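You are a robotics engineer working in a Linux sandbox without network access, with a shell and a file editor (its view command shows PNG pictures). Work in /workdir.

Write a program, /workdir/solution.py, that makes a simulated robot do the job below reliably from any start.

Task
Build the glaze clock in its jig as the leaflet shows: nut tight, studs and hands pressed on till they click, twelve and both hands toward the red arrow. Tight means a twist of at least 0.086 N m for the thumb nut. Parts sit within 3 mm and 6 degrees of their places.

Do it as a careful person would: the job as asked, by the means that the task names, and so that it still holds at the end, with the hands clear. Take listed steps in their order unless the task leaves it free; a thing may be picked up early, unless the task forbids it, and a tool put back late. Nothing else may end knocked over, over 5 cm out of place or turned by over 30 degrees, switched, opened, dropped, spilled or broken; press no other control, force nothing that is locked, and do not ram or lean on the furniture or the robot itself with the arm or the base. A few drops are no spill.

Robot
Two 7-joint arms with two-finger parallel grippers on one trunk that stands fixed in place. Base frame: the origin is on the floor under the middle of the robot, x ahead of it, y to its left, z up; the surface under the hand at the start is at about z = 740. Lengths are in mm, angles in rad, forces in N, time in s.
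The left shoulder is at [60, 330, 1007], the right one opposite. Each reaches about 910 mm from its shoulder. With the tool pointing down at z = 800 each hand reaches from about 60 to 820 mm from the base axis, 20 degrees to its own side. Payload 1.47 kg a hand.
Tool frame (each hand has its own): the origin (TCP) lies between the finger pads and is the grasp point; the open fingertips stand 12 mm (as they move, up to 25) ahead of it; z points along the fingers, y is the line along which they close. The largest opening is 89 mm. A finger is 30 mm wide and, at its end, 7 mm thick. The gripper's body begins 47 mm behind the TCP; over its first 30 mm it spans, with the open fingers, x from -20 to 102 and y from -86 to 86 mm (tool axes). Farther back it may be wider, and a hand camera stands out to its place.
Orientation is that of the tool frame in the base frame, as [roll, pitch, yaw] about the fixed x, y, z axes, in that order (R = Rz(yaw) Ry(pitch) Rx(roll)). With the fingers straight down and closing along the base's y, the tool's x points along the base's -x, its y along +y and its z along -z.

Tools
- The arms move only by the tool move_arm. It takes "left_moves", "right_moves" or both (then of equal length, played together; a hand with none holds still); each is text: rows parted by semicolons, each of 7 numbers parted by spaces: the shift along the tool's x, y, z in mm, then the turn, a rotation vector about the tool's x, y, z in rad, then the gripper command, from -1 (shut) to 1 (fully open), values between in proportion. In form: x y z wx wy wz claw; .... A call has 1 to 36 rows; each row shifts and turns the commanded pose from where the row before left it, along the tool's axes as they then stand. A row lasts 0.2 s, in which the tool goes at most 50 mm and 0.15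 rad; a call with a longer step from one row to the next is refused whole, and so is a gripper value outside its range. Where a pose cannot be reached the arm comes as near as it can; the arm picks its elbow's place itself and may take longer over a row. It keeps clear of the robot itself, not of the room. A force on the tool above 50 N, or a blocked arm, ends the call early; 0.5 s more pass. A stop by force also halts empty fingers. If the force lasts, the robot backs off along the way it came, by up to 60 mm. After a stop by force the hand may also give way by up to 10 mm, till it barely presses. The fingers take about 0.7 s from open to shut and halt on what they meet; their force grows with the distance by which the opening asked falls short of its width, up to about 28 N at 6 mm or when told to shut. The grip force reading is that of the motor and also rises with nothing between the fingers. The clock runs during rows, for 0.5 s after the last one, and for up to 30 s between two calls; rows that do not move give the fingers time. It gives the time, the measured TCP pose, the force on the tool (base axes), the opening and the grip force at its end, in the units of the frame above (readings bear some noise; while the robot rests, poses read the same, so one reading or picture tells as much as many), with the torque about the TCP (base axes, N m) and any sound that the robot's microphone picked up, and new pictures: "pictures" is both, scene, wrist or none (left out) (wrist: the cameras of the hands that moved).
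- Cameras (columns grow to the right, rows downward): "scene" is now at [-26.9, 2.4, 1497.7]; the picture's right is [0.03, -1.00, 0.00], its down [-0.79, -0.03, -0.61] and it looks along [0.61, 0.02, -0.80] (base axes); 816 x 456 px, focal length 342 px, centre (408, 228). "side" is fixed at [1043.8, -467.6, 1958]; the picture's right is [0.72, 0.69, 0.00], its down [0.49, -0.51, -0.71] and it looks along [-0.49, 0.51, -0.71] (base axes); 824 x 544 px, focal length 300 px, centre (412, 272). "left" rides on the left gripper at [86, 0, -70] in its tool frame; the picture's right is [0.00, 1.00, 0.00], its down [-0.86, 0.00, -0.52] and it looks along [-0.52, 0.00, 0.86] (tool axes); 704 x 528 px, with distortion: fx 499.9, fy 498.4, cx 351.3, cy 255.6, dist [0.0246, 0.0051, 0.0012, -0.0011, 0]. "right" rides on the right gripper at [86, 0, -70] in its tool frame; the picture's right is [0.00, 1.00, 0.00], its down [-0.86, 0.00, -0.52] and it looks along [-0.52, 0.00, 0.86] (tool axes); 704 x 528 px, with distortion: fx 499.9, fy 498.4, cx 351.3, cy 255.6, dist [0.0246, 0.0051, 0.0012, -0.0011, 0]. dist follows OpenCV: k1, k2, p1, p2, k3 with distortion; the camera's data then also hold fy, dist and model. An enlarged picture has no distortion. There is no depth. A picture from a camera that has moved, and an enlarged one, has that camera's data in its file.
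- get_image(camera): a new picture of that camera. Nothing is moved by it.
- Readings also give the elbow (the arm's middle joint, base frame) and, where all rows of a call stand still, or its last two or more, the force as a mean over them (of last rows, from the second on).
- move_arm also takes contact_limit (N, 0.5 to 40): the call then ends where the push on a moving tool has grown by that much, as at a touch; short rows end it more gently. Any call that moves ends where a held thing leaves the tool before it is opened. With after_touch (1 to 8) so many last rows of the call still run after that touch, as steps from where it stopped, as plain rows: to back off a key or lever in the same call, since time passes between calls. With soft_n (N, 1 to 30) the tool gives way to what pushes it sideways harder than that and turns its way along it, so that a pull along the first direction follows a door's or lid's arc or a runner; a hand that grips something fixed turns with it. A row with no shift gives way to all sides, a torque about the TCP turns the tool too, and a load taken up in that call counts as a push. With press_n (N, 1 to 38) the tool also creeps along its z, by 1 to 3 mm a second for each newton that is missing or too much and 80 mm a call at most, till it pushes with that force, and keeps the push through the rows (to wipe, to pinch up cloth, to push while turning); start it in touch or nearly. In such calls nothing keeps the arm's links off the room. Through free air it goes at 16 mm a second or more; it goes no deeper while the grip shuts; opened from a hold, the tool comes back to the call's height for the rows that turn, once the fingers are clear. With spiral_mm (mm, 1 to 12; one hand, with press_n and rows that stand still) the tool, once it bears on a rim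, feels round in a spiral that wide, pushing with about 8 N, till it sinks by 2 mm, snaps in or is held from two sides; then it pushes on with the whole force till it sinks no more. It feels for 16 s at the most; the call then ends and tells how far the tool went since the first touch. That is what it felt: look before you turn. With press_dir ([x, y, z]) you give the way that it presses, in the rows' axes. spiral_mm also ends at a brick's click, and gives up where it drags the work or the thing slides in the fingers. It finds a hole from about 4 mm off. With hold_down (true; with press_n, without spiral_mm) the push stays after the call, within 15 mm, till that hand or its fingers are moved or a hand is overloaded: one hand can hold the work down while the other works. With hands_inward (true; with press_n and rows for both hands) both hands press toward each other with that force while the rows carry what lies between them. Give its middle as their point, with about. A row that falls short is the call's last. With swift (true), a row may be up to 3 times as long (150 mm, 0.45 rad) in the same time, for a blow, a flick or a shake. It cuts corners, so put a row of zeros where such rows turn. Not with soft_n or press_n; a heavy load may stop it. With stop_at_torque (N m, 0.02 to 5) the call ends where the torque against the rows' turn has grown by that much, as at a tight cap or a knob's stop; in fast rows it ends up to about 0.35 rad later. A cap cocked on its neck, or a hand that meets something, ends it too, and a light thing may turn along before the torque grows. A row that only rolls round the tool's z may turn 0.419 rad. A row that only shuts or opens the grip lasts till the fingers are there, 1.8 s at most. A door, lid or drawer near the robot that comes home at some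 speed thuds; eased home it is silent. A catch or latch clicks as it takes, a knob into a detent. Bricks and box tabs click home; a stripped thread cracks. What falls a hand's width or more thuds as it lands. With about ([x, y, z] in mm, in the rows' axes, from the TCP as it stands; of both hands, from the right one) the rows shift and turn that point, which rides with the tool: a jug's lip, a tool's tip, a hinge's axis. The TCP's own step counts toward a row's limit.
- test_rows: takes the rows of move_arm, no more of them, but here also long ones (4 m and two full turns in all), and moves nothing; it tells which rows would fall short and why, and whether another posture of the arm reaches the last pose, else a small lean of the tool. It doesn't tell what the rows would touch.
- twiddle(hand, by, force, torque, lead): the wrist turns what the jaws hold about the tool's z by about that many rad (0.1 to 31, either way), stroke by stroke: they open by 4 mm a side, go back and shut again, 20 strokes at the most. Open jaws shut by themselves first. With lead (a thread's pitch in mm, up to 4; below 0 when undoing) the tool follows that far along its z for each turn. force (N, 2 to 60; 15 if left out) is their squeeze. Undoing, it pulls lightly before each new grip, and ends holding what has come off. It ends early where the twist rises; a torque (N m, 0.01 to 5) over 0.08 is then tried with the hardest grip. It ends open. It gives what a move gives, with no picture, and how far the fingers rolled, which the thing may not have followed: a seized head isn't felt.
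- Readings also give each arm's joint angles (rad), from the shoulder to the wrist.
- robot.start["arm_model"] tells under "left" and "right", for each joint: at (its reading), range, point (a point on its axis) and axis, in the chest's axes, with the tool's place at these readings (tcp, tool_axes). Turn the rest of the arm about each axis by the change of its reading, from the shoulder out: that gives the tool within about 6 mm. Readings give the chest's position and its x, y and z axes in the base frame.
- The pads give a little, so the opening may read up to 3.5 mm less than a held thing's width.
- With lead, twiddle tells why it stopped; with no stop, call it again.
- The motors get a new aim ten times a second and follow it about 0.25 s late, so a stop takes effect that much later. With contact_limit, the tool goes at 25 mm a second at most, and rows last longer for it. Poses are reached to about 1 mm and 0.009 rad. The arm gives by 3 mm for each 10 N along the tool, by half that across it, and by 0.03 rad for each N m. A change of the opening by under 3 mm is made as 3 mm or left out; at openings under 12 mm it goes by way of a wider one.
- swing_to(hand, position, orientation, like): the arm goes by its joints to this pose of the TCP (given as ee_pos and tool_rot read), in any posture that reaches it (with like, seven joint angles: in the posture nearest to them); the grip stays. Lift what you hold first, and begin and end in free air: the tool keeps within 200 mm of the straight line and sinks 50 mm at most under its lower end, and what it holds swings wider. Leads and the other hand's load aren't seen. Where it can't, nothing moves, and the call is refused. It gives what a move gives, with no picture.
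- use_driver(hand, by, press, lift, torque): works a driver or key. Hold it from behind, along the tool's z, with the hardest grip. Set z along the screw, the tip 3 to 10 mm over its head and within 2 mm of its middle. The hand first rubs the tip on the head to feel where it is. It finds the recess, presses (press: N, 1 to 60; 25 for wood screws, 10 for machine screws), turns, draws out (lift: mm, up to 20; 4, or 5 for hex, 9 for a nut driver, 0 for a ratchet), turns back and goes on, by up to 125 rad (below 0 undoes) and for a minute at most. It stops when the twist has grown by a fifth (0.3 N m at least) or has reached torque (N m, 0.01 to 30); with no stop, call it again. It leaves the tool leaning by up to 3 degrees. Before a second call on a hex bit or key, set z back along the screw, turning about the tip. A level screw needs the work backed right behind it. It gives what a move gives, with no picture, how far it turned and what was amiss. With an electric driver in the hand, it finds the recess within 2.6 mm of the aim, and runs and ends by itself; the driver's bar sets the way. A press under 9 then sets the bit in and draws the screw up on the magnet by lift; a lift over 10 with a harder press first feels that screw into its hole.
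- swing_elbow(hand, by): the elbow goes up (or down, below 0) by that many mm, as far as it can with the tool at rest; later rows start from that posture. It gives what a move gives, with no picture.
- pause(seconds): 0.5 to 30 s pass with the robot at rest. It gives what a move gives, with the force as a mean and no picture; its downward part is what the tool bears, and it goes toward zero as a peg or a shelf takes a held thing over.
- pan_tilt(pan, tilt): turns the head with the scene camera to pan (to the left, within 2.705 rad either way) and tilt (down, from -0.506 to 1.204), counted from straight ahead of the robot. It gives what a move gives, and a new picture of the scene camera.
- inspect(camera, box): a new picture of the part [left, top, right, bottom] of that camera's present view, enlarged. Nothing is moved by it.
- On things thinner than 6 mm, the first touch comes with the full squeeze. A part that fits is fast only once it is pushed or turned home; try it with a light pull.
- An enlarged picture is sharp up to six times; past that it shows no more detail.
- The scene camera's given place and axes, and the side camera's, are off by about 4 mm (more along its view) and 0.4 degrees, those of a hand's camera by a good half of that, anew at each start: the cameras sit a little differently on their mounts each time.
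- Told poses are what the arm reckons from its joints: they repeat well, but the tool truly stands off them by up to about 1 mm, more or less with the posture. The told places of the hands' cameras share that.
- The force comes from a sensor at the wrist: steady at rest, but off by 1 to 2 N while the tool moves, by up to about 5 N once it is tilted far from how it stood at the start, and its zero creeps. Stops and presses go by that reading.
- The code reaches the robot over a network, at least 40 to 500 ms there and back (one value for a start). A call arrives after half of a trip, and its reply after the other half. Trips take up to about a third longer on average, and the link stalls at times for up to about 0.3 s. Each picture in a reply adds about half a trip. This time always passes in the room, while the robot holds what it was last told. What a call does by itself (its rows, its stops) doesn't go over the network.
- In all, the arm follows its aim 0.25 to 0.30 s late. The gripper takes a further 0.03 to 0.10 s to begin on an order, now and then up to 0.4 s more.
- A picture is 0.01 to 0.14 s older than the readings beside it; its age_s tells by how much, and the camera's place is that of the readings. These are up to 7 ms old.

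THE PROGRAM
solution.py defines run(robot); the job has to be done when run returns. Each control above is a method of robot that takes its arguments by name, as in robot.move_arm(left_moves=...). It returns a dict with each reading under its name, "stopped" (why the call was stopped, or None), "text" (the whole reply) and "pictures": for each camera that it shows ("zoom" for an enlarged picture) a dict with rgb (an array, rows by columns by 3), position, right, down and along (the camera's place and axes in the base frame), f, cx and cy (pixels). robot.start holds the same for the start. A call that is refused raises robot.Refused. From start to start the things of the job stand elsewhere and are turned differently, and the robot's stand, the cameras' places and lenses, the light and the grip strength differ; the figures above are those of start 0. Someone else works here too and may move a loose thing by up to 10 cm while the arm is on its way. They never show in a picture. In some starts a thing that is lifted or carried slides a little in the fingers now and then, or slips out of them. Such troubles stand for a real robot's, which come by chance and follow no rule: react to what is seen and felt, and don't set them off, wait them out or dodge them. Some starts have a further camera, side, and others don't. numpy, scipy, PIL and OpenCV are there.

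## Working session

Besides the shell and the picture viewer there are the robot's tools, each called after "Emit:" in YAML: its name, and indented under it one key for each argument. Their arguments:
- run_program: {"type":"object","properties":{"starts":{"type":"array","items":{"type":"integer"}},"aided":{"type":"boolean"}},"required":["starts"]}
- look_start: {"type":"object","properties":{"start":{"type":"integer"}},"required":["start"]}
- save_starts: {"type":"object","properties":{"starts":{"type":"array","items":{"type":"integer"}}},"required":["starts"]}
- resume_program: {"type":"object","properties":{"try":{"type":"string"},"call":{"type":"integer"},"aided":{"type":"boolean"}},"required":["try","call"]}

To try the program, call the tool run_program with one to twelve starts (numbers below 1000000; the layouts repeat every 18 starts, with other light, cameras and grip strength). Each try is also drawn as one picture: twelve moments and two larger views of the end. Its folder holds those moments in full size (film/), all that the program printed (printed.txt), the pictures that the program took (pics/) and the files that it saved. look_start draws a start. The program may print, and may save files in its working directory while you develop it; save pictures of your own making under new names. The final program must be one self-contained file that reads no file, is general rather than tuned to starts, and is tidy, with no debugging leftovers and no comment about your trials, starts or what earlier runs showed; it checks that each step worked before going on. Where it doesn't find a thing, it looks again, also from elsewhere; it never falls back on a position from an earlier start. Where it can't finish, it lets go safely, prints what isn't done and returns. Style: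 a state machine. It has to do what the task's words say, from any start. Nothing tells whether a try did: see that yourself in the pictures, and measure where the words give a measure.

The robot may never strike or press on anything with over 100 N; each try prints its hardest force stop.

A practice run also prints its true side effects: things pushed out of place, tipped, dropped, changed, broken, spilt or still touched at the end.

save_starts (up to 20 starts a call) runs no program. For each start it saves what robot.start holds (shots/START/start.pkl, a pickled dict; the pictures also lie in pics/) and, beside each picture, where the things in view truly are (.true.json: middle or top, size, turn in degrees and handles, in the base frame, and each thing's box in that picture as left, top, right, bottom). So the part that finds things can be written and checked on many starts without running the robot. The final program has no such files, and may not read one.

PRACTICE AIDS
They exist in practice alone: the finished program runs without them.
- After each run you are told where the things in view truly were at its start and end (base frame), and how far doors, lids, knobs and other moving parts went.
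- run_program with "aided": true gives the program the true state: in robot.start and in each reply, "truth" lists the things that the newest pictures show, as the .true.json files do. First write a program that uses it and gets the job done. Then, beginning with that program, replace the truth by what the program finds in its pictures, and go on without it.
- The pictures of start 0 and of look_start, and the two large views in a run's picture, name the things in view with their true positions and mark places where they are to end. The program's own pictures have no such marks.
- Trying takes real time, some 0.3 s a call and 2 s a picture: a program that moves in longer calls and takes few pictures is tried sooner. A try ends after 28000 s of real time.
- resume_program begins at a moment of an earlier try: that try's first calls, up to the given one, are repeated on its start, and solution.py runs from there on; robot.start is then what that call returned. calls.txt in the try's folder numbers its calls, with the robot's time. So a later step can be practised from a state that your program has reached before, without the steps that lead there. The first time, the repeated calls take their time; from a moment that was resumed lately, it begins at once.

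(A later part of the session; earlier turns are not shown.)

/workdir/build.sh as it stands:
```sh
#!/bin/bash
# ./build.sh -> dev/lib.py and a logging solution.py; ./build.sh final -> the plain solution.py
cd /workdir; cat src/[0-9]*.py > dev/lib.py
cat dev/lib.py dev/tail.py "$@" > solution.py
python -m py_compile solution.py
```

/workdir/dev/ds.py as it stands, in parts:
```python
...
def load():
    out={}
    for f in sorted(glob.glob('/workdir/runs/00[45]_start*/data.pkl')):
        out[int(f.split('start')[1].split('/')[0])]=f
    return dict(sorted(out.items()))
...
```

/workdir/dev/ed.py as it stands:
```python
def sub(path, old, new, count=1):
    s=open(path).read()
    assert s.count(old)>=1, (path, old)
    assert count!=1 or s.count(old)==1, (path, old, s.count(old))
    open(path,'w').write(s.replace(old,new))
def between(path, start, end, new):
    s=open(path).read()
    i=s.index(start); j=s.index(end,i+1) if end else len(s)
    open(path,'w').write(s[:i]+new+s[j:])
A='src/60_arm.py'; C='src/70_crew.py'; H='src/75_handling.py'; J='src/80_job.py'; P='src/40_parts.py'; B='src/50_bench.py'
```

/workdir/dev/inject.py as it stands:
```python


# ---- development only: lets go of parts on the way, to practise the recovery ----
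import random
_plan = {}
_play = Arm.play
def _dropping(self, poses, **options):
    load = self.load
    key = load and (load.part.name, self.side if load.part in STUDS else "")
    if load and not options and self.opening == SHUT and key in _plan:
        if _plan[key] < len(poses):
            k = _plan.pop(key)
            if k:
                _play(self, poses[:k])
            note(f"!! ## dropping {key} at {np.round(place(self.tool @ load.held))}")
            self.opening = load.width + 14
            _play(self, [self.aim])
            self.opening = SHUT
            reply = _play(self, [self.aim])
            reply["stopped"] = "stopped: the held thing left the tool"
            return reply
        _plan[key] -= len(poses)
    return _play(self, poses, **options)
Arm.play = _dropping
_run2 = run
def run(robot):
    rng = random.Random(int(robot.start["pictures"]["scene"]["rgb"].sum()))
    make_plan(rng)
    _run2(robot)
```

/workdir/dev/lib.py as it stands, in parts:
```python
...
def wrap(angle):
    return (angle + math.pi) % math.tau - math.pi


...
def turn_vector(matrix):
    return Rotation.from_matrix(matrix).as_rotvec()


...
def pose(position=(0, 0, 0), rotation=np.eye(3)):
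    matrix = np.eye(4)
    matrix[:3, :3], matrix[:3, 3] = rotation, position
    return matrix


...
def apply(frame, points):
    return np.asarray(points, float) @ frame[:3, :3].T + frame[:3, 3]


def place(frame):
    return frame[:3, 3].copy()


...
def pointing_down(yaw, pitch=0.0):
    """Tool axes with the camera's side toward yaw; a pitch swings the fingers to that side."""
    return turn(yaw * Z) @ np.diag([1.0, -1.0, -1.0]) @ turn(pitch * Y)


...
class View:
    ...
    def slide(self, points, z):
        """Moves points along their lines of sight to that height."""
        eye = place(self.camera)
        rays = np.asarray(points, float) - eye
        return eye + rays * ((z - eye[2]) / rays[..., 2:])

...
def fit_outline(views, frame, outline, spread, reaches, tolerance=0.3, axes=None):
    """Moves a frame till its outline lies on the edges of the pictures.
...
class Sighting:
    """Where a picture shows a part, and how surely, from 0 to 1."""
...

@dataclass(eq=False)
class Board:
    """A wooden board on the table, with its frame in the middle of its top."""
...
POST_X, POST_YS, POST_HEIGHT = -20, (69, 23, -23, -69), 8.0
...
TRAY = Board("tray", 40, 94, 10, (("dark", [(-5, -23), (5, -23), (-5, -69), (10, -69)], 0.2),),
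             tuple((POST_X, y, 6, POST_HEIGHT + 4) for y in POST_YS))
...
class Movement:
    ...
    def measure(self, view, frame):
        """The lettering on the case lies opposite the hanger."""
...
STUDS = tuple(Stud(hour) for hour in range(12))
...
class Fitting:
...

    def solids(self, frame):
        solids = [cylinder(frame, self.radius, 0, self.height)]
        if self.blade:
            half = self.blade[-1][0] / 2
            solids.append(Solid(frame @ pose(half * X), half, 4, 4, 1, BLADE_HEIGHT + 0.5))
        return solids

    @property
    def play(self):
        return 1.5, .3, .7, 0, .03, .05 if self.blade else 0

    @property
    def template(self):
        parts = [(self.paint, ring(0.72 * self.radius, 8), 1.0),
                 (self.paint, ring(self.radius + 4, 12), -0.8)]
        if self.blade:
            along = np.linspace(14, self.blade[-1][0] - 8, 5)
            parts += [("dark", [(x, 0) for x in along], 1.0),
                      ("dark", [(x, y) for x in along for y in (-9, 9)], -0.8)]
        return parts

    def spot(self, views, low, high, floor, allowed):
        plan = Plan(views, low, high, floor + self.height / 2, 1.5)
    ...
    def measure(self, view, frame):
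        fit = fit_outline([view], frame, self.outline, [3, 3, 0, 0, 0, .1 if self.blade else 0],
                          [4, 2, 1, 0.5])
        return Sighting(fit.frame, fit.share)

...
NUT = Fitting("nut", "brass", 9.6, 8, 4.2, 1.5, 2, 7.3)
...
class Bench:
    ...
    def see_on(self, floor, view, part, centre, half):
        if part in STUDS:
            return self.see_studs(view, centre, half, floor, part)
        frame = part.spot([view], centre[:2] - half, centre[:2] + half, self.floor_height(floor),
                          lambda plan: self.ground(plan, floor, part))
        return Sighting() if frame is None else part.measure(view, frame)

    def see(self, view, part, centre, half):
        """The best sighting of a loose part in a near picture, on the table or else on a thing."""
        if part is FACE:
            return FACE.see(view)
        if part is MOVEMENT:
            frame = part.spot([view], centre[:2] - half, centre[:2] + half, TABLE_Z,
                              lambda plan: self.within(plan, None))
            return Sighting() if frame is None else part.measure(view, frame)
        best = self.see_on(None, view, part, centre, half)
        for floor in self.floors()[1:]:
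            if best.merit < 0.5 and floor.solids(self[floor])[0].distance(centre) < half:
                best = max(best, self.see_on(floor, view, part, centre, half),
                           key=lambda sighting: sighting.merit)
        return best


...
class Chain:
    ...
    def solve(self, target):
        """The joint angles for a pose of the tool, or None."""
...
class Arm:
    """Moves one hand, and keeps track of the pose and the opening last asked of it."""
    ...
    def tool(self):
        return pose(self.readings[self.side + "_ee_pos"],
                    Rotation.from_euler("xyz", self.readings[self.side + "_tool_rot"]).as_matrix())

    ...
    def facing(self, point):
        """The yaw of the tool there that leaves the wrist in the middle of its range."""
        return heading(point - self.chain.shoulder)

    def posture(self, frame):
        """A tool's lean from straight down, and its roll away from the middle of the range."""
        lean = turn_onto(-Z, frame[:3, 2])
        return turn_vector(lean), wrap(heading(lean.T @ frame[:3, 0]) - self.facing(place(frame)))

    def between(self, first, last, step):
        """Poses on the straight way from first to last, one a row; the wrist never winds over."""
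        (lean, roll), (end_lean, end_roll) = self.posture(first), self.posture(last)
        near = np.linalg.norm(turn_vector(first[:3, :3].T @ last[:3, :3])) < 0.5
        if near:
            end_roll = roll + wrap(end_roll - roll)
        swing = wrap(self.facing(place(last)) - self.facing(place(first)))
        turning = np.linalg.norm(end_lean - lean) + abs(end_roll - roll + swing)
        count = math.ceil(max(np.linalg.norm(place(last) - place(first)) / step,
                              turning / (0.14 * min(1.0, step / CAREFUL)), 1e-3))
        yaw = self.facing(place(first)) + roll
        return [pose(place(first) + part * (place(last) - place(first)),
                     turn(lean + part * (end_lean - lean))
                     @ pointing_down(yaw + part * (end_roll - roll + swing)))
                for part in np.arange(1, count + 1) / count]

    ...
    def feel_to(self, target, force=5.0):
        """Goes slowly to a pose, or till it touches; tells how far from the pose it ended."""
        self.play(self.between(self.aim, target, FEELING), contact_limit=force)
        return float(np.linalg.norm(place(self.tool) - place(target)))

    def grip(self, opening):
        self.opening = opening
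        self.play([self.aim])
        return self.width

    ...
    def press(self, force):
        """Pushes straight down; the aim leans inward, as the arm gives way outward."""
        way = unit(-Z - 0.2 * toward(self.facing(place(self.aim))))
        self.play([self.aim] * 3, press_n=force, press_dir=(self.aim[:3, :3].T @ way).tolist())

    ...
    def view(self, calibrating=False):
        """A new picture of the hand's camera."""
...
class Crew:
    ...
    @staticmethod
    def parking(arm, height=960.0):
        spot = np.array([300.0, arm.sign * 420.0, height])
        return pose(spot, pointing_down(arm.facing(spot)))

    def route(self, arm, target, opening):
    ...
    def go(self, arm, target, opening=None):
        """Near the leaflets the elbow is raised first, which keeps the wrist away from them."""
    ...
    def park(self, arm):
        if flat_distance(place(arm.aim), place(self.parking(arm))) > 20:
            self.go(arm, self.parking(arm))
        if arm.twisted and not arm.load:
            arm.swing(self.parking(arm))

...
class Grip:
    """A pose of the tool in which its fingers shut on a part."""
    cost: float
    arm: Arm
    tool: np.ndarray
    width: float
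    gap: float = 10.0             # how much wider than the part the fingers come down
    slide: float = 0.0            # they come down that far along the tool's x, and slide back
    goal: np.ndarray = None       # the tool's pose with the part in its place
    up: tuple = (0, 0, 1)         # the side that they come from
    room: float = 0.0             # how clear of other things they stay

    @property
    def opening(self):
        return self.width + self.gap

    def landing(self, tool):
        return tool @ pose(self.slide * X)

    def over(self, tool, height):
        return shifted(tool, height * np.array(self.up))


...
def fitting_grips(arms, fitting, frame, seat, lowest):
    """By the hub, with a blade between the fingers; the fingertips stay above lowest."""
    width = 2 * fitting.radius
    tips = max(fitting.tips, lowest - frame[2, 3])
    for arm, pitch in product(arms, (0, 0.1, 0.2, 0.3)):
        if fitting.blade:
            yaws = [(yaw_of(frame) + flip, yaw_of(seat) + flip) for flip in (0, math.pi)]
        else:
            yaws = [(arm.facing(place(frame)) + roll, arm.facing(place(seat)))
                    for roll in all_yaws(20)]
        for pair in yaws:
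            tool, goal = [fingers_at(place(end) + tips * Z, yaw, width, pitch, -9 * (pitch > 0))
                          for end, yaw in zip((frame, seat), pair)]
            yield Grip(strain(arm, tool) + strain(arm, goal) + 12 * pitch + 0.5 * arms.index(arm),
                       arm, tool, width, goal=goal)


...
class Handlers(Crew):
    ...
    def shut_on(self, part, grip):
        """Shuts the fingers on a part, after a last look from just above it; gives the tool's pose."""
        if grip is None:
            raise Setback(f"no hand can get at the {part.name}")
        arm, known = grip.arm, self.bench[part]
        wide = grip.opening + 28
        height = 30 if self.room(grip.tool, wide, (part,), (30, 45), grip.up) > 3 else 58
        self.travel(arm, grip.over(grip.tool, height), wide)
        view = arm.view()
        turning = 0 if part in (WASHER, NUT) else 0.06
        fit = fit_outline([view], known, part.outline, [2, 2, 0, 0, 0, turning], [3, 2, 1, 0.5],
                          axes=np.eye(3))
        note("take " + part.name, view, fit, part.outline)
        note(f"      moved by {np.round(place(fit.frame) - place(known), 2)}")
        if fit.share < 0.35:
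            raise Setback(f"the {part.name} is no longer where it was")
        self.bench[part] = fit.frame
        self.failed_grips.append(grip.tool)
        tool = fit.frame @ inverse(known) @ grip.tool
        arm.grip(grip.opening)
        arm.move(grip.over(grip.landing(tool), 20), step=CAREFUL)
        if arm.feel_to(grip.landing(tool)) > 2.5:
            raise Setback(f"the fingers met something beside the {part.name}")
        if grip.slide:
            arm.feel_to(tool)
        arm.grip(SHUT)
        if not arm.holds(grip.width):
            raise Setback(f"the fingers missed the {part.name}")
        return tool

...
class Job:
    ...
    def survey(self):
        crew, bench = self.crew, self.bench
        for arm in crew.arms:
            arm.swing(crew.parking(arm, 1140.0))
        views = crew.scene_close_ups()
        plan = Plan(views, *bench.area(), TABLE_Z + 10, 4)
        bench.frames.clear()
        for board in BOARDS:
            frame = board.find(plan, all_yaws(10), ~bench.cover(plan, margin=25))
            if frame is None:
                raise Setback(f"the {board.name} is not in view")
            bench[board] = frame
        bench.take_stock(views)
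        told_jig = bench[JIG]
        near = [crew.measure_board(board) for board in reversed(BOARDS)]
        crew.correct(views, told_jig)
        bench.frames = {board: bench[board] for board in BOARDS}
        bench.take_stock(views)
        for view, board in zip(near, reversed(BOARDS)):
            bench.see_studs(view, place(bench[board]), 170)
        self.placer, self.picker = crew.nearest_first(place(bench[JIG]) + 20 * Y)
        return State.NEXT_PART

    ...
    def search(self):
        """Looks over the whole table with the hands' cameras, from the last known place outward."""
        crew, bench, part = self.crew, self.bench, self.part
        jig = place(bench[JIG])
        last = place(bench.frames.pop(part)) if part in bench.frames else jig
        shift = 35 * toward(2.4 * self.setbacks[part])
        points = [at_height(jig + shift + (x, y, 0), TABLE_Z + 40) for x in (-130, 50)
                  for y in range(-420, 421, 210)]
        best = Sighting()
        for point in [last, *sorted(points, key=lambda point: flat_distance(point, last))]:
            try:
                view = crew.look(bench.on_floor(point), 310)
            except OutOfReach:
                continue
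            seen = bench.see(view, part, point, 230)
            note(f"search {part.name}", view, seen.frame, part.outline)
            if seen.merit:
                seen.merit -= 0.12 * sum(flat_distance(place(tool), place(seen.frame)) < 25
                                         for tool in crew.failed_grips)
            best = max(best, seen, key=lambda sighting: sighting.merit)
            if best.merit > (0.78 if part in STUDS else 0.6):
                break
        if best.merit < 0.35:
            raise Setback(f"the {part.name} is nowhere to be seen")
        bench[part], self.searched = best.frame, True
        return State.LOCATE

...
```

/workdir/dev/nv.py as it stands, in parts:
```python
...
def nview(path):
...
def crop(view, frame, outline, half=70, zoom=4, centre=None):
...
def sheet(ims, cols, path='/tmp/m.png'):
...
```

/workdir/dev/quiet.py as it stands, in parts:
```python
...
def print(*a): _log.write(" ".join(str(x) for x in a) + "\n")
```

View /tmp/m.png

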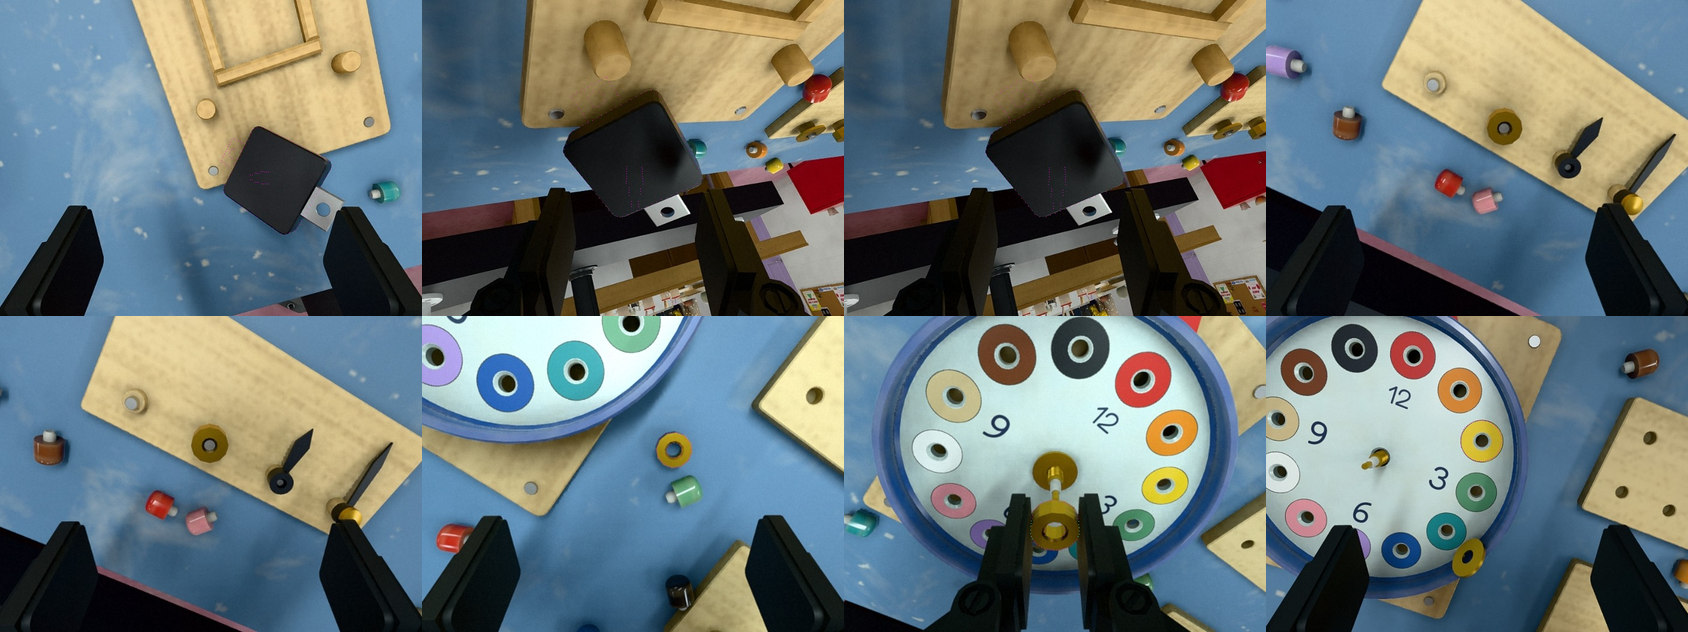

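```bash
cd /workdir && cat > /tmp/t.py <<'EOF'
import sys; sys.path.insert(0,'dev')
from nv import *
ims=[]
for p in ['013_start43/n043','013_start43/n045','013_start43/n046']+[g[5:-4] for g in glob.glob('runs/013_start40/*held_nut.pkl')+glob.glob('runs/013_start42/*held_nut.pkl')+glob.glob('runs/012_start39/*held_nut.pkl')]:
    v,f=nview('runs/'+p); ims.append(crop(v,f,NUT.outline,64,3,apply(f,4*Z)))
sheet(ims,3)
st=pickle.load(open('shots/0/start.pkl','rb'))
class R: start=st
for side in ('left','right'):
    a=Arm(R,dict(st),side)
    for roll in (-2,0.5,2):
        p=np.array([500,0,850.]); print(side,roll,np.round(a.chain.solve(pose(p,pointing_down(a.facing(p)+roll))),2))
    print(a.chain.limits[6])
EOF
python /tmp/t.py; grep -n -A8 "held_nut" runs/013_start43/log.txt | cut -c1-170; grep -h -B3 "== TIGHTEN" runs/01[23]*/log.txt | grep "press_n': 4" | cut -c1-80
```

```text
left -2 [ 0.64  0.4   0.    1.87 -0.    0.87 -2.  ]
left 0.5 [ 0.64  0.4   0.    1.87 -0.    0.87  0.5 ]
left 2 [ 0.64  0.4   0.    1.87 -0.    0.87  2.  ]
[-3.05433  3.05433]
right -2 [ 0.64  0.4   0.    1.87 -0.    0.88  2.  ]
right 0.5 [ 0.64  0.4   0.    1.87 -0.    0.88 -0.5 ]
right 2 [ 0.64  0.4   0.    1.87 -0.    0.87 -2.  ]
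[-3.05433  3.05433]
462:n046_held_nut share 0.79/56 at [516.   51.6 814.9]
463-      held change [ 0.95 -1.02 -1.12] [ 0.   -0.05  0.  ]
464-      face shift [-0.2   0.29  0.24] share 0.88/186 yaw -0.010
465-      shaft [0.43 0.14 0.  ] share 0.96/49
466-   382.0 r move1  p[515.2, 49.1, 830.9] w19.4 F[0.3, -0.9, 0.2] q[0.4, -0.3, 0.8] e47 
467-   384.2 r move10 {'contact_limit': 3} p[516.0, 49.3, 811.9] w19.4 F[0.3, -0.4, 1.2] q[0.4, -0.3, 0.8] e48 stopped in row 8 (right hand): the force on the tool change
468-      seat miss [ 0.54 -0.06  9.68]
469-   385.5 r move3 {'press_n': 5} p[515.9, 49.3, 811.8] w19.4 F[0.2, -1.3, 5.3] q[0.4, -0.3, 0.8] e48 
470-      seat miss [ 0.44 -0.06  9.58]
   140.1 r move3 {'press_n': 4} p[566.5, 0.8, 808.1] w20.0 F[-3.6, -2.1, 4.2] q[
   168.4 r move3 {'press_n': 4} p[565.6, 50.6, 809.2] w19.6 F[-0.2, 0.9, 3.3] q[
   261.2 l move3 {'press_n': 4} p[665.6, 49.2, 808.1] w19.7 F[0.4, -0.4, 4.8] q[
   152.3 l move3 {'press_n': 4} p[614.2, 200.9, 808.8] w19.6 F[-3.2, 0.1, 6.6] q
   263.8 r move3 {'press_n': 4} p[615.5, 50.1, 807.7] w20.0 F[-4.5, -2.6, 4.9] q
   272.1 r move3 {'press_n': 4} p[564.0, 1.5, 808.3] w20.1 F[-1.1, 0.5, 3.8] q[-
   212.3 r move3 {'press_n': 4} p[516.6, 96.7, 807.7] w19.2 F[-2.0, -2.1, 4.8] q
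   182.2 r move3 {'press_n': 4} p[615.6, -0.2, 807.5] w20.0 F[-1.9, 0.2, 4.5] q[
   243.3 r move3 {'press_n': 4} p[614.9, -0.7, 807.8] w19.9 F[-0.4, -0.4, 5.0] q
   401.9 l move3 {'press_n': 4} p[666.5, 99.0, 808.1] w19.6 F[0.7, -0.4, 3.4] q[
   296.8 l move3 {'press_n': 4} p[673.1, 96.3, 811.7] w20.0 F[-1.5, 1.7, 4.4] q[
   316.2 l move3 {'press_n': 4} p[466.9, 49.5, 810.0] w19.6 F[1.6, -0.8, 5.0] q[
   391.7 r move3 {'press_n': 4} p[513.4, 48.3, 801.7] w19.4 F[0.9, 0.5, 3.0] q[0
```

View /tmp/m.png

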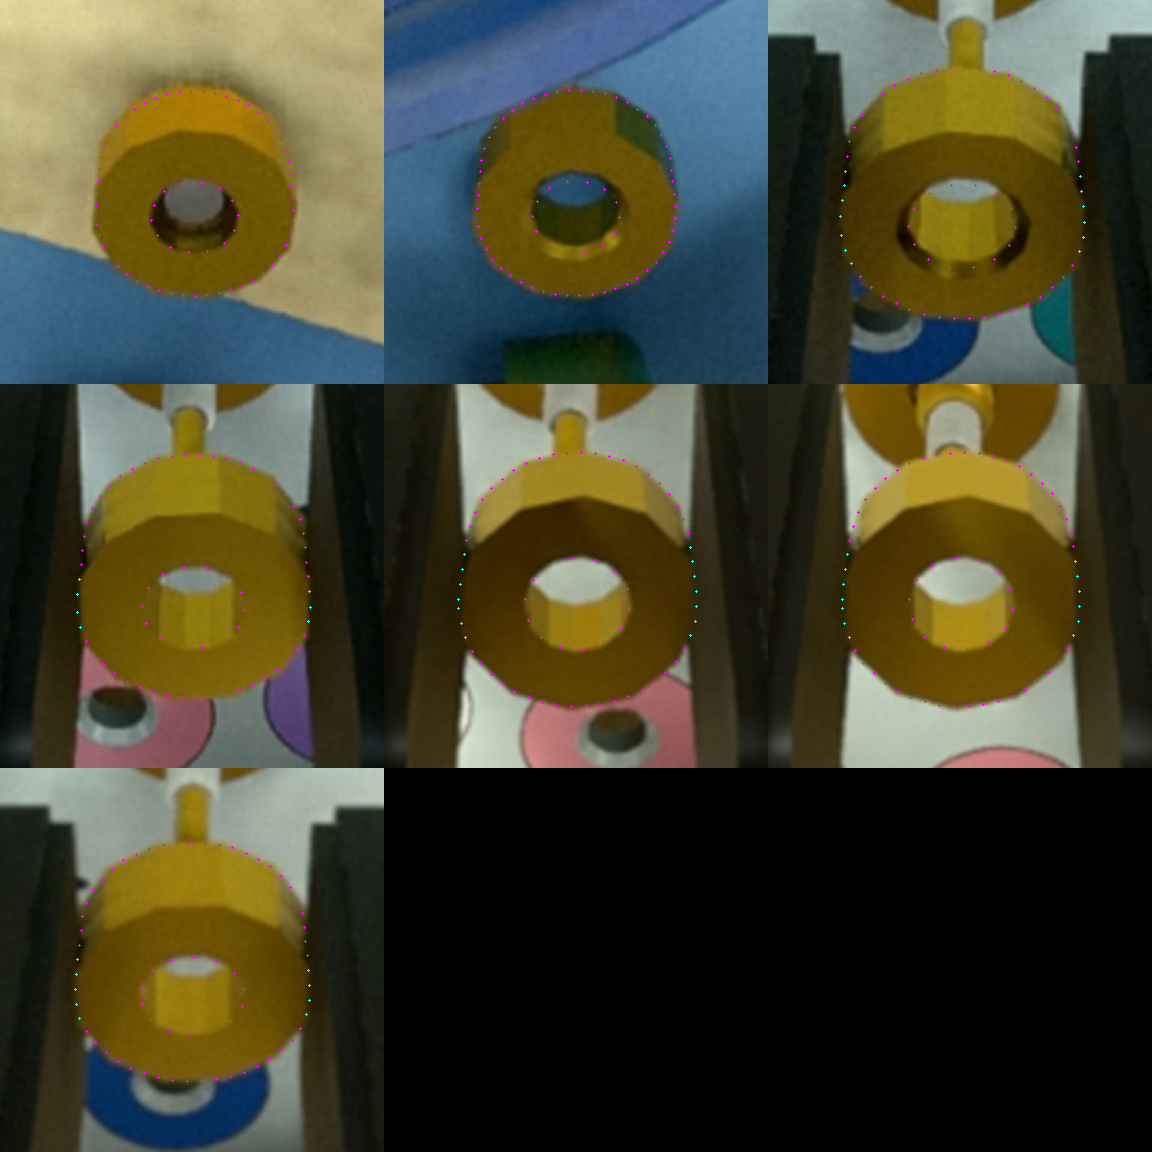

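```bash
cd /workdir && cat > /tmp/e3.py <<'EOF'
import sys; sys.path.insert(0,'dev')
from ed import *
sub(A,'''    @property
    def flipped(self):''','''    @property
    def wound(self):
        """How far the last joint has rolled the hand, counted like a yaw."""
        sense = -np.sign(self.chain.axes[6] @ self.chain.tool[:3, 2])
        return sense * self.readings[self.side + "_joint angles"][6]

    @property
    def flipped(self):''')
sub(A,'''        near = np.linalg.norm(turn_vector(first[:3, :3].T @ last[:3, :3])) < 0.5
        if near:
''','''        if not self.flipped:
            roll = self.wound + wrap(roll - self.wound)
        if np.linalg.norm(turn_vector(first[:3, :3].T @ last[:3, :3])) < 0.5:
''')
sub(C,'''    def parking(arm, height=960.0):
        spot = np.array([300.0, arm.sign * 420.0, height])
        return pose(spot, pointing_down(arm.facing(spot)))
''','''    def parking(arm, height=960.0, roll=0.0):
        spot = np.array([300.0, arm.sign * 420.0, height])
        return pose(spot, pointing_down(arm.facing(spot) + roll))
''')
sub(C,'''            self.go(arm, self.parking(arm))
''','''            self.go(arm, self.parking(arm, roll=arm.posture(arm.aim)[1] * arm.flipped))
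''')
sub(H,'''        if grip.slide:
            arm.feel_to(tool)
''','''        if grip.slide:
            arm.feel_to(tool)
        if grip.pinch:
            arm.press(6)
''')
sub(H,'''    goal: np.ndarray = None ''','''    pinch: bool = False           # whether they have to bear on the floor to catch a thin part
    goal: np.ndarray = None ''')
sub(H,'''                       arm, tool, width, goal=goal)
''','''                       arm, tool, width, pinch=fitting.height - tips < 2.5, goal=goal)
''')
sub(B,'''        return Sighting() if frame is None else part.measure(view, frame)

    def see(self''','''        if frame is None:
            return Sighting()
        guesses = [pose(view.slide(place(frame), frame[2, 3] + up), frame[:3, :3])
                   for up in ((0, POST_HEIGHT) if floor is TRAY else (0,))]
        return surest(part.measure(view, guess) for guess in guesses)

    def see(self''')
sub(B,'''                best = max(best, self.see_on(floor, view, part, centre, half),
                           key=lambda sighting: sighting.merit)
''','''                best = surest([best, self.see_on(floor, view, part, centre, half)])
''')
sub(J,'best = max(best, seen, key=lambda sighting: sighting.merit)','best = surest([best, seen])')
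sub(P,'''@dataclass(eq=False)
class Board:''','''def surest(sightings):
    return max(sightings, key=lambda sighting: sighting.merit)


@dataclass(eq=False)
class Board:''')
EOF
python /tmp/e3.py && ./build.sh && cat > /tmp/t.py <<'EOF'
import sys; sys.path.insert(0,'dev')
from nv import *
import re
for n in ('n041','n043','n044','n046','n047'):
    v,f=nview('runs/013_start38/'+n)
    g=pose((358,-159,750))
    for up in (0,4,8,12):
        p=v.slide(np.array([358,-159,758.]),750+up)
        fit=fit_outline([v],pose(p),NUT.outline,[3,3,0,0,0,0],[4,2,1,.5]); print(n,up,round(fit.share,2),round(fit.closeness,2),end=' | ')
    print()
EOF
python /tmp/t.py; sed -n 412,470p runs/013_start38/log.txt | grep -v "^   [0-9]" | cut -c1-150
```

```text
n041 0 0.49 0.27 | n041 4 0.55 0.33 | n041 8 0.84 0.49 | n041 12 0.9 0.63 | 
n043 0 0.55 0.3 | n043 4 0.46 0.29 | n043 8 0.91 0.53 | n043 12 0.96 0.63 | 
n044 0 0.55 0.31 | n044 4 0.49 0.28 | n044 8 0.87 0.5 | n044 12 0.94 0.61 | 
n046 0 0.55 0.31 | n046 4 0.52 0.29 | n046 8 0.88 0.57 | n046 12 0.97 0.59 | 
n047 0 0.55 0.31 | n047 4 0.48 0.27 | n047 8 0.81 0.49 | n047 12 0.96 0.64 | 
== NEXT_PART washer
== LOCATE nut
n041_not_seen_nut
== SEARCH nut
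n042_search_nut at [ 357.3 -159.8  750. ]
== LOCATE nut
n043_not_seen_nut
!! the nut does not show from near
== RECOVER nut
== NEXT_PART nut
== LOCATE nut
n044_not_seen_nut
== SEARCH nut
n045_search_nut at [ 357.3 -159.1  750. ]
== LOCATE nut
n046_not_seen_nut
!! the nut does not show from near
== RECOVER nut
== NEXT_PART nut
== LOCATE nut
n047_not_seen_nut
== SEARCH nut
n048_search_nut at [ 357.2 -159.2  750. ]
== LOCATE nut
n049_located_nut at [ 355.  -160.9  750. ]
      saw red stud [ 302.3 -159.9  748. ] axis [-0.    1.   -0.03] merit 0.93 score 1.55
      saw pink stud [ 309.1 -185.8  748. ] axis [-0.81  0.58 -0.03] merit 0.96 score 1.62
      saw brown stud [310.1 -78.6 748. ] axis [-0.96 -0.28 -0.03] merit 0.79 score 1.37
== TAKE_FITTING nut
      grip for nut cost 0.3 -> 5.0 room 1.8 right slide 0.0 width 19.2 gap 10.0 lean 0.00 roll 1.05
n050_take_nut share 0.30/67 at [ 356.1 -161.2  750. ]
      moved by [ 1.08 -0.31  0.  ]
!! the nut is no longer where it was
== RECOVER nut
== NEXT_PART nut
== LOCATE nut
n051_not_seen_nut
== SEARCH nut
n052_search_nut at [ 357.4 -158.9  750. ]
== LOCATE nut
n053_not_seen_nut
!! the nut does not show from near
```

```bash
cd /workdir && cat > dev/inj_b.py <<'EOF'
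def make_plan(rng):
    names = [stud.name for stud in STUDS]
    rng.shuffle(names)
    for name in names[:2]:
        _plan[name, "right"] = rng.randint(1, 16)
    for name in names[2:5]:
        _plan[name, "left"] = rng.randint(3, 20)
    _plan[rng.choice(["hour hand", "minute hand"]), ""] = rng.randint(1, 14)
    if rng.random() < 0.5:
        _plan["washer", ""] = rng.randint(4, 14)
EOF
./build.sh dev/inject.py dev/inj_b.py
```

```text
(no output)
```

Emit:
run_program:
  starts: [37,38,40,41,42,43,44,47]

```text
start 37: the program ran to its end; ended at 1831 s after 1088 calls; force stops 0; side effects: none; picture: runs/014_start37/film.png
truly, at the start (base frame, mm): clock movement middle [508.0, 308.0, 765.0], turned -69.0 degrees; clock face middle [699.0, 441.0, 750.0], turned -73.0 degrees; brass washer middle [575.0, -73.0, 759.0], turned -92.0 degrees; thumb nut middle [573.0, -119.0, 762.0], turned -92.0 degrees; hour stud middle [592.0, -35.0, 748.0], turned -36.0 degrees; hour stud middle [811.0, -116.0, 748.0], turned 131.0 degrees; hour stud middle [721.0, -362.0, 748.0], turned -49.0 degrees; hour stud middle [640.0, -258.0, 748.0], turned 96.0 degrees; hour stud middle [675.0, 0.0, 748.0], turned 47.0 degrees; hour stud middle [522.0, -97.0, 748.0], turned -45.0 degrees; hour stud middle [692.0, -300.0, 748.0], turned 14.0 degrees; hour stud middle [792.0, 102.0, 748.0], turned 50.0 degrees; hour stud middle [512.0, 60.0, 748.0], turned -96.0 degrees; hour stud middle [759.0, -295.0, 748.0], turned -82.0 degrees; hour stud middle [623.0, 193.0, 751.0], turned -69.0 degrees; hour stud middle [814.0, 95.0, 748.0], turned -164.0 degrees
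truly, at the end (base frame, mm): clock movement middle [674.0, 100.0, 777.0], turned -88.0 degrees; clock face middle [666.0, 100.0, 778.0], turned -89.0 degrees; thumb nut middle [665.0, 100.0, 780.0], turned -87.0 degrees; hour stud middle [719.0, 70.0, 779.0], turned 50.0 degrees; hour stud middle [697.0, 48.0, 779.0], turned 26.0 degrees; hour stud middle [666.0, 39.0, 779.0], turned 132.0 degrees; hour stud middle [613.0, 69.0, 779.0], turned 126.0 degrees; hour stud middle [605.0, 99.0, 779.0], turned -166.0 degrees; hour stud middle [612.0, 130.0, 779.0], turned 104.0 degrees; hour stud middle [635.0, 153.0, 779.0], turned 27.0 degrees; hour stud middle [683.0, 31.0, 782.0], turned -87.0 degrees; hour hand middle [584.0, -166.0, 762.0], turned -92.0 degrees; minute hand middle [590.0, -212.0, 764.0], turned -92.0 degrees
Not fitted: tan stud, brown stud, black stud, hour hand, minute hand; the tan stud is no longer where it was.

start 38: the program ran to its end; ended at 1897 s after 989 calls; force stops 1, the hardest at 50 N; side effects: none; picture: runs/014_start38/film.png
truly, at the start (base frame, mm): clock movement middle [328.0, 127.0, 765.0], turned -12.0 degrees; clock face middle [506.0, 310.0, 750.0], turned 7.0 degrees; brass washer middle [353.0, -102.0, 759.0], turned -92.0 degrees; thumb nut middle [351.0, -148.0, 762.0], turned -92.0 degrees; hour stud middle [303.0, -156.0, 748.0], turned -15.0 degrees; hour stud middle [583.0, 50.0, 750.0], turned 22.0 degrees; hour stud middle [473.0, -37.0, 748.0], turned 60.0 degrees; hour stud middle [620.0, -294.0, 748.0], turned 94.0 degrees; hour stud middle [439.0, -71.0, 748.0], turned 27.0 degrees; hour stud middle [567.0, -234.0, 748.0], turned -124.0 degrees; hour stud middle [321.0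, -38.0, 748.0], turned 4.0 degrees; hour stud middle [306.0, -183.0, 748.0], turned 39.0 degrees; hour stud middle [567.0, -78.0, 748.0], turned -141.0 degrees; hour stud middle [307.0, -371.0, 748.0], turned -86.0 degrees; hour stud middle [306.0, -80.0, 748.0], turned 91.0 degrees; hour stud middle [307.0, 34.0, 748.0], turned -110.0 degrees
truly, at the end (base frame, mm): clock movement middle [474.0, 50.0, 777.0], turned -89.0 degrees; clock face middle [465.0, 50.0, 778.0], turned -89.0 degrees; brass washer middle [465.0, 49.0, 775.0], turned 76.0 degrees; thumb nut middle [465.0, 49.0, 780.0], turned -91.0 degrees; hour stud middle [526.0, 51.0, 779.0], turned 80.0 degrees; hour stud middle [518.0, 21.0, 779.0], turned -110.0 degrees; hour stud middle [496.0, -2.0, 779.0], turned -11.0 degrees; hour stud middle [466.0, -11.0, 779.0], turned -3.0 degrees; hour stud middle [435.0, -3.0, 779.0], turned -19.0 degrees; hour stud middle [413.0, 19.0, 779.0], turned 115.0 degrees; hour stud middle [404.0, 49.0, 779.0], turned 53.0 degrees; hour stud middle [412.0, 80.0, 779.0], turned -6.0 degrees; hour stud middle [434.0, 103.0, 779.0], turned 20.0 degrees; hour stud middle [464.0, 111.0, 779.0], turned -9.0 degrees; hour stud middle [495.0, 104.0, 779.0], turned 144.0 degrees; hour stud middle [517.0, 82.0, 779.0], turned 109.0 degrees
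The clock is built.

start 40: the program ran to its end; ended at 1876 s after 1000 calls; force stops 0; side effects: none; picture: runs/014_start40/film.png
truly, at the start (base frame, mm): clock movement middle [503.0, 33.0, 765.0], turned 4.0 degrees; clock face middle [591.0, 429.0, 750.0], turned -152.0 degrees; brass washer middle [561.0, -94.0, 759.0], turned -90.0 degrees; thumb nut middle [561.0, -140.0, 762.0], turned -90.0 degrees; hour stud middle [445.0, -109.0, 748.0], turned -112.0 degrees; hour stud middle [672.0, -340.0, 748.0], turned 45.0 degrees; hour stud middle [606.0, -278.0, 748.0], turned 110.0 degrees; hour stud middle [794.0, 45.0, 748.0], turned -123.0 degrees; hour stud middle [494.0, -59.0, 748.0], turned -63.0 degrees; hour stud middle [664.0, -87.0, 750.0], turned 163.0 degrees; hour stud middle [625.0, -3.0, 748.0], turned 58.0 degrees; hour stud middle [768.0, -54.0, 748.0], turned -152.0 degrees; hour stud middle [602.0, 227.0, 748.0], turned 162.0 degrees; hour stud middle [785.0, -172.0, 748.0], turned -155.0 degrees; hour stud middle [818.0, -217.0, 748.0], turned 91.0 degrees; hour stud middle [708.0, -2.0, 748.0], turned 11.0 degrees
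truly, at the end (base frame, mm): clock movement middle [674.0, 100.0, 777.0], turned -89.0 degrees; clock face middle [665.0, 100.0, 778.0], turned -91.0 degrees; brass washer middle [665.0, 100.0, 775.0], turned -2.0 degrees; thumb nut middle [665.0, 100.0, 780.0], turned -78.0 degrees; hour stud middle [726.0, 99.0, 779.0], turned 85.0 degrees; hour stud middle [718.0, 69.0, 779.0], turned 50.0 degrees; hour stud middle [695.0, 47.0, 779.0], turned 22.0 degrees; hour stud middle [665.0, 39.0, 779.0], turned 152.0 degrees; hour stud middle [634.0, 47.0, 779.0], turned 156.0 degrees; hour stud middle [612.0, 70.0, 779.0], turned -53.0 degrees; hour stud middle [604.0, 100.0, 779.0], turned 94.0 degrees; hour stud middle [613.0, 131.0, 779.0], turned 10.0 degrees; hour stud middle [635.0, 153.0, 779.0], turned -178.0 degrees; hour stud middle [666.0, 161.0, 779.0], turned -134.0 degrees; hour stud middle [696.0, 152.0, 779.0], turned 47.0 degrees; hour stud middle [718.0, 130.0, 779.0], turned -50.0 degrees
The clock is built.

start 41: the program ran to its end; ended at 299 s after 195 calls; force stops 0; side effects: none; picture: runs/014_start41/film.png
truly, at the start (base frame, mm): clock movement middle [450.0, -47.0, 765.0], turned -120.0 degrees; clock face middle [613.0, 150.0, 750.0], turned -175.0 degrees; brass washer middle [525.0, -226.0, 759.0], turned -90.0 degrees; thumb nut middle [525.0, -272.0, 762.0], turned -90.0 degrees; hour stud middle [622.0, -454.0, 748.0], turned -109.0 degrees; hour stud middle [606.0, -281.0, 748.0], turned 82.0 degrees; hour stud middle [447.0, -99.0, 748.0], turned 64.0 degrees; hour stud middle [459.0, -319.0, 748.0], turned -26.0 degrees; hour stud middle [737.0, -66.0, 748.0], turned 175.0 degrees; hour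 stud middle [551.0, -418.0, 748.0], turned 97.0 degrees; hour stud middle [614.0, -149.0, 748.0], turned 154.0 degrees; hour stud middle [467.0, -204.0, 748.0], turned 31.0 degrees; hour stud middle [437.0, 40.0, 748.0], turned 162.0 degrees; hour stud middle [450.0, -232.0, 748.0], turned 99.0 degrees; hour stud middle [725.0, -178.0, 748.0], turned -158.0 degrees; hour stud middle [454.0, -263.0, 748.0], turned -23.0 degrees
truly, at the end (base frame, mm): clock movement middle [624.0, -50.0, 777.0], turned -90.0 degrees; clock face middle [615.0, -49.0, 778.0], turned -88.0 degrees; brass washer middle [616.0, -79.0, 786.0], turned -153.0 degrees; thumb nut middle [525.0, -272.0, 762.0], turned -90.0 degrees; hour stud middle [622.0, -454.0, 748.0], turned -109.0 degrees; hour stud middle [606.0, -281.0, 748.0], turned 82.0 degrees; hour stud middle [447.0, -99.0, 748.0], turned 64.0 degrees; hour stud middle [459.0, -319.0, 748.0], turned -26.0 degrees; hour stud middle [475.0, 92.0, 748.0], turned 157.0 degrees; hour stud middle [551.0, -418.0, 748.0], turned 97.0 degrees; hour stud middle [448.0, -23.0, 748.0], turned 180.0 degrees; hour stud middle [467.0, -204.0, 748.0], turned 31.0 degrees; hour stud middle [437.0, 40.0, 748.0], turned 162.0 degrees; hour stud middle [450.0, -232.0, 748.0], turned 99.0 degrees; hour stud middle [725.0, -178.0, 748.0], turned -158.0 degrees; hour stud middle [454.0, -263.0, 748.0], turned -23.0 degrees
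Not fitted: washer, nut, red stud, orange stud, yellow stud, green stud, teal stud, blue stud, purple stud, pink stud, white stud, tan stud, brown stud, black stud, hour hand, minute hand; the fingers missed the washer.

start 42: the program ran to its end; ended at 1202 s after 702 calls; force stops 0; side effects: none; picture: runs/014_start42/film.png
truly, at the start (base frame, mm): clock movement middle [301.0, 191.0, 765.0], turned 142.0 degrees; clock face middle [453.0, 262.0, 750.0], turned -178.0 degrees; brass washer middle [389.0, -135.0, 759.0], turned -88.0 degrees; thumb nut middle [390.0, -181.0, 762.0], turned -88.0 degrees; hour stud middle [282.0, 53.0, 748.0], turned 162.0 degrees; hour stud middle [246.0, -99.0, 748.0], turned 82.0 degrees; hour stud middle [344.0, -199.0, 748.0], turned -45.0 degrees; hour stud middle [624.0, 43.0, 748.0], turned -53.0 degrees; hour stud middle [358.0, -125.0, 748.0], turned 46.0 degrees; hour stud middle [305.0, -25.0, 748.0], turned 41.0 degrees; hour stud middle [560.0, -396.0, 748.0], turned 14.0 degrees; hour stud middle [533.0, -333.0, 748.0], turned -90.0 degrees; hour stud middle [328.0, 67.0, 749.0], turned 163.0 degrees; hour stud middle [441.0, -371.0, 748.0], turned -167.0 degrees; hour stud middle [572.0, -43.0, 748.0], turned -67.0 degrees; hour stud middle [403.0, -82.0, 748.0], turned -31.0 degrees
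truly, at the end (base frame, mm): clock movement middle [474.0, 50.0, 777.0], turned -88.0 degrees; clock face middle [465.0, 50.0, 778.0], turned -89.0 degrees; brass washer middle [465.0, 50.0, 775.0], turned -117.0 degrees; thumb nut middle [465.0, 50.0, 780.0], turned -86.0 degrees; hour stud middle [526.0, 51.0, 779.0], turned 105.0 degrees; hour stud middle [518.0, 20.0, 779.0], turned 31.0 degrees; hour stud middle [496.0, -3.0, 779.0], turned -161.0 degrees; hour stud middle [466.0, -11.0, 779.0], turned 6.0 degrees; hour stud middle [435.0, -4.0, 779.0], turned -41.0 degrees; hour stud middle [413.0, 18.0, 779.0], turned 127.0 degrees; hour stud middle [404.0, 49.0, 779.0], turned 82.0 degrees; hour stud middle [412.0, 79.0, 779.0], turned 49.0 degrees; hour stud middle [426.0, 10.0, 782.0], turned 136.0 degrees; hour stud middle [441.0, -371.0, 748.0], turned -167.0 degrees; hour stud middle [572.0, -43.0, 748.0], turned -67.0 degrees; hour stud middle [337.0, 199.0, 748.0], turned 52.0 degrees
Not fitted: white stud, tan stud, brown stud, black stud, hour hand, minute hand; no hand can get at the white stud.

start 43: the program ran to its end; ended at 1444 s after 781 calls; force stops 0; side effects: none; picture: runs/014_start43/film.png
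truly, at the start (base frame, mm): clock movement middle [419.0, 205.0, 765.0], turned -30.0 degrees; clock face middle [569.0, 314.0, 750.0], turned -2.0 degrees; brass washer middle [398.0, -156.0, 759.0], turned -90.0 degrees; thumb nut middle [398.0, -202.0, 762.0], turned -90.0 degrees; hour stud middle [366.0, 9.0, 748.0], turned 10.0 degrees; hour stud middle [592.0, -35.0, 750.0], turned 97.0 degrees; hour stud middle [353.0, -320.0, 748.0], turned 20.0 degrees; hour stud middle [462.0, -55.0, 748.0], turned -137.0 degrees; hour stud middle [383.0, 119.0, 748.0], turned 171.0 degrees; hour stud middle [348.0, -93.0, 748.0], turned -71.0 degrees; hour stud middle [646.0, -364.0, 748.0], turned -36.0 degrees; hour stud middle [649.0, -59.0, 748.0], turned -6.0 degrees; hour stud middle [311.0, 143.0, 748.0], turned 97.0 degrees; hour stud middle [349.0, -216.0, 748.0], turned 41.0 degrees; hour stud middle [421.0, -35.0, 749.0], turned -115.0 degrees; hour stud middle [410.0, -120.0, 748.0], turned 140.0 degrees
truly, at the end (base frame, mm): clock movement middle [524.0, 50.0, 777.0], turned -89.0 degrees; clock face middle [516.0, 50.0, 778.0], turned -90.0 degrees; thumb nut middle [515.0, 50.0, 780.0], turned -83.0 degrees; hour stud middle [569.0, 20.0, 779.0], turned 52.0 degrees; hour stud middle [516.0, -11.0, 779.0], turned -31.0 degrees; hour stud middle [485.0, -3.0, 779.0], turned -35.0 degrees; hour stud middle [463.0, 19.0, 779.0], turned 108.0 degrees; hour stud middle [455.0, 50.0, 779.0], turned 117.0 degrees; hour stud middle [463.0, 80.0, 779.0], turned 74.0 degrees; hour stud middle [486.0, 44.0, 782.0], turned -69.0 degrees; hour stud middle [349.0, -216.0, 748.0], turned 41.0 degrees; hour stud middle [420.0, 181.0, 748.0], turned -142.0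 degrees; hour stud middle [410.0, -120.0, 748.0], turned 140.0 degrees; hour hand middle [412.0, -248.0, 762.0], turned -90.0 degrees; minute hand middle [420.0, -294.0, 764.0], turned -90.0 degrees; fittings board middle [418.0, -225.0, 751.0], turned -90.0 degrees
Not fitted: white stud, tan stud, brown stud, black stud, hour hand, minute hand; no hand can get at the white stud.

start 44: the program ran to its end; ended at 1712 s after 992 calls; force stops 1, the hardest at 62 N; side effects: none; picture: runs/014_start44/film.png
truly, at the start (base frame, mm): clock movement middle [498.0, 242.0, 765.0], turned -23.0 degrees; clock face middle [668.0, 399.0, 750.0], turned -155.0 degrees; brass washer middle [541.0, -61.0, 759.0], turned -88.0 degrees; thumb nut middle [543.0, -107.0, 762.0], turned -88.0 degrees; hour stud middle [585.0, -21.0, 748.0], turned 146.0 degrees; hour stud middle [496.0, -46.0, 748.0], turned -2.0 degrees; hour stud middle [447.0, -122.0, 748.0], turned 89.0 degrees; hour stud middle [521.0, -352.0, 748.0], turned 133.0 degrees; hour stud middle [508.0, 38.0, 748.0], turned 8.0 degrees; hour stud middle [796.0, 107.0, 748.0], turned 146.0 degrees; hour stud middle [783.0, -127.0, 748.0], turned -107.0 degrees; hour stud middle [717.0, -327.0, 748.0], turned -35.0 degrees; hour stud middle [624.0, -140.0, 750.0], turned 157.0 degrees; hour stud middle [811.0, -276.0, 748.0], turned 143.0 degrees; hour stud middle [777.0, -250.0, 748.0], turned -45.0 degrees; hour stud middle [617.0, -62.0, 748.0], turned 111.0 degrees
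truly, at the end (base frame, mm): clock movement middle [674.0, 98.0, 782.0], turned -91.0 degrees; clock face middle [665.0, 99.0, 783.0], turned -93.0 degrees; brass washer middle [665.0, 99.0, 780.0], turned -71.0 degrees; thumb nut middle [665.0, 98.0, 785.0], turned -80.0 degrees; hour stud middle [716.0, 66.0, 786.0], turned 28.0 degrees; hour stud middle [693.0, 45.0, 788.0], turned 21.0 degrees; hour stud middle [662.0, 38.0, 788.0], turned 2.0 degrees; hour stud middle [611.0, 72.0, 786.0], turned 76.0 degrees; hour stud middle [604.0, 103.0, 783.0], turned -120.0 degrees; hour stud middle [614.0, 132.0, 781.0], turned 48.0 degrees; hour stud middle [638.0, 153.0, 779.0], turned -25.0 degrees; hour stud middle [669.0, 160.0, 778.0], turned -30.0 degrees; hour stud middle [699.0, 150.0, 779.0], turned 138.0 degrees; hour stud middle [720.0, 126.0, 781.0], turned -178.0 degrees; hour hand middle [679.0, 99.0, 795.0], turned -92.0 degrees; minute hand middle [567.0, -197.0, 746.0], turned -87.0 degrees
Not fitted: minute hand; the fingers missed the minute hand.

start 47: the program ran to its end; ended at 1426 s after 744 calls; force stops 0; side effects: none; picture: runs/014_start47/film.png
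truly, at the start (base frame, mm): clock movement middle [339.0, 83.0, 765.0], turned 180.0 degrees; clock face middle [467.0, 293.0, 750.0], turned 97.0 degrees; brass washer middle [425.0, -126.0, 759.0], turned -90.0 degrees; thumb nut middle [425.0, -172.0, 762.0], turned -90.0 degrees; hour stud middle [493.0, -34.0, 750.0], turned -116.0 degrees; hour stud middle [532.0, -396.0, 748.0], turned -94.0 degrees; hour stud middle [373.0, -72.0, 748.0], turned 19.0 degrees; hour stud middle [323.0, -175.0, 748.0], turned -64.0 degrees; hour stud middle [384.0, -31.0, 748.0], turned -26.0 degrees; hour stud middle [563.0, -71.0, 748.0], turned -31.0 degrees; hour stud middle [634.0, -363.0, 748.0], turned -28.0 degrees; hour stud middle [435.0, -36.0, 750.0], turned 68.0 degrees; hour stud middle [480.0, -376.0, 748.0], turned 166.0 degrees; hour stud middle [393.0, 89.0, 748.0], turned 171.0 degrees; hour stud middle [497.0, -332.0, 748.0], turned 150.0 degrees; hour stud middle [399.0, -310.0, 748.0], turned -167.0 degrees
truly, at the end (base frame, mm): clock movement middle [524.0, 50.0, 777.0], turned -89.0 degrees; clock face middle [516.0, 50.0, 778.0], turned -90.0 degrees; brass washer middle [515.0, 50.0, 775.0], turned -60.0 degrees; thumb nut middle [515.0, 50.0, 780.0], turned -89.0 degrees; hour stud middle [577.0, 50.0, 779.0], turned -66.0 degrees; hour stud middle [568.0, 20.0, 779.0], turned 52.0 degrees; hour stud middle [546.0, -3.0, 779.0], turned 42.0 degrees; hour stud middle [516.0, -11.0, 779.0], turned -7.0 degrees; hour stud middle [485.0, -3.0, 779.0], turned -36.0 degrees; hour stud middle [463.0, 20.0, 779.0], turned 108.0 degrees; hour stud middle [455.0, 50.0, 779.0], turned 85.0 degrees; hour stud middle [463.0, 81.0, 779.0], turned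 72.0 degrees; hour stud middle [485.0, 103.0, 779.0], turned 41.0 degrees; hour stud middle [516.0, 111.0, 779.0], turned 50.0 degrees; hour stud middle [546.0, 103.0, 779.0], turned 179.0 degrees; hour stud middle [569.0, 81.0, 779.0], turned 6.0 degrees
The clock is built.
```

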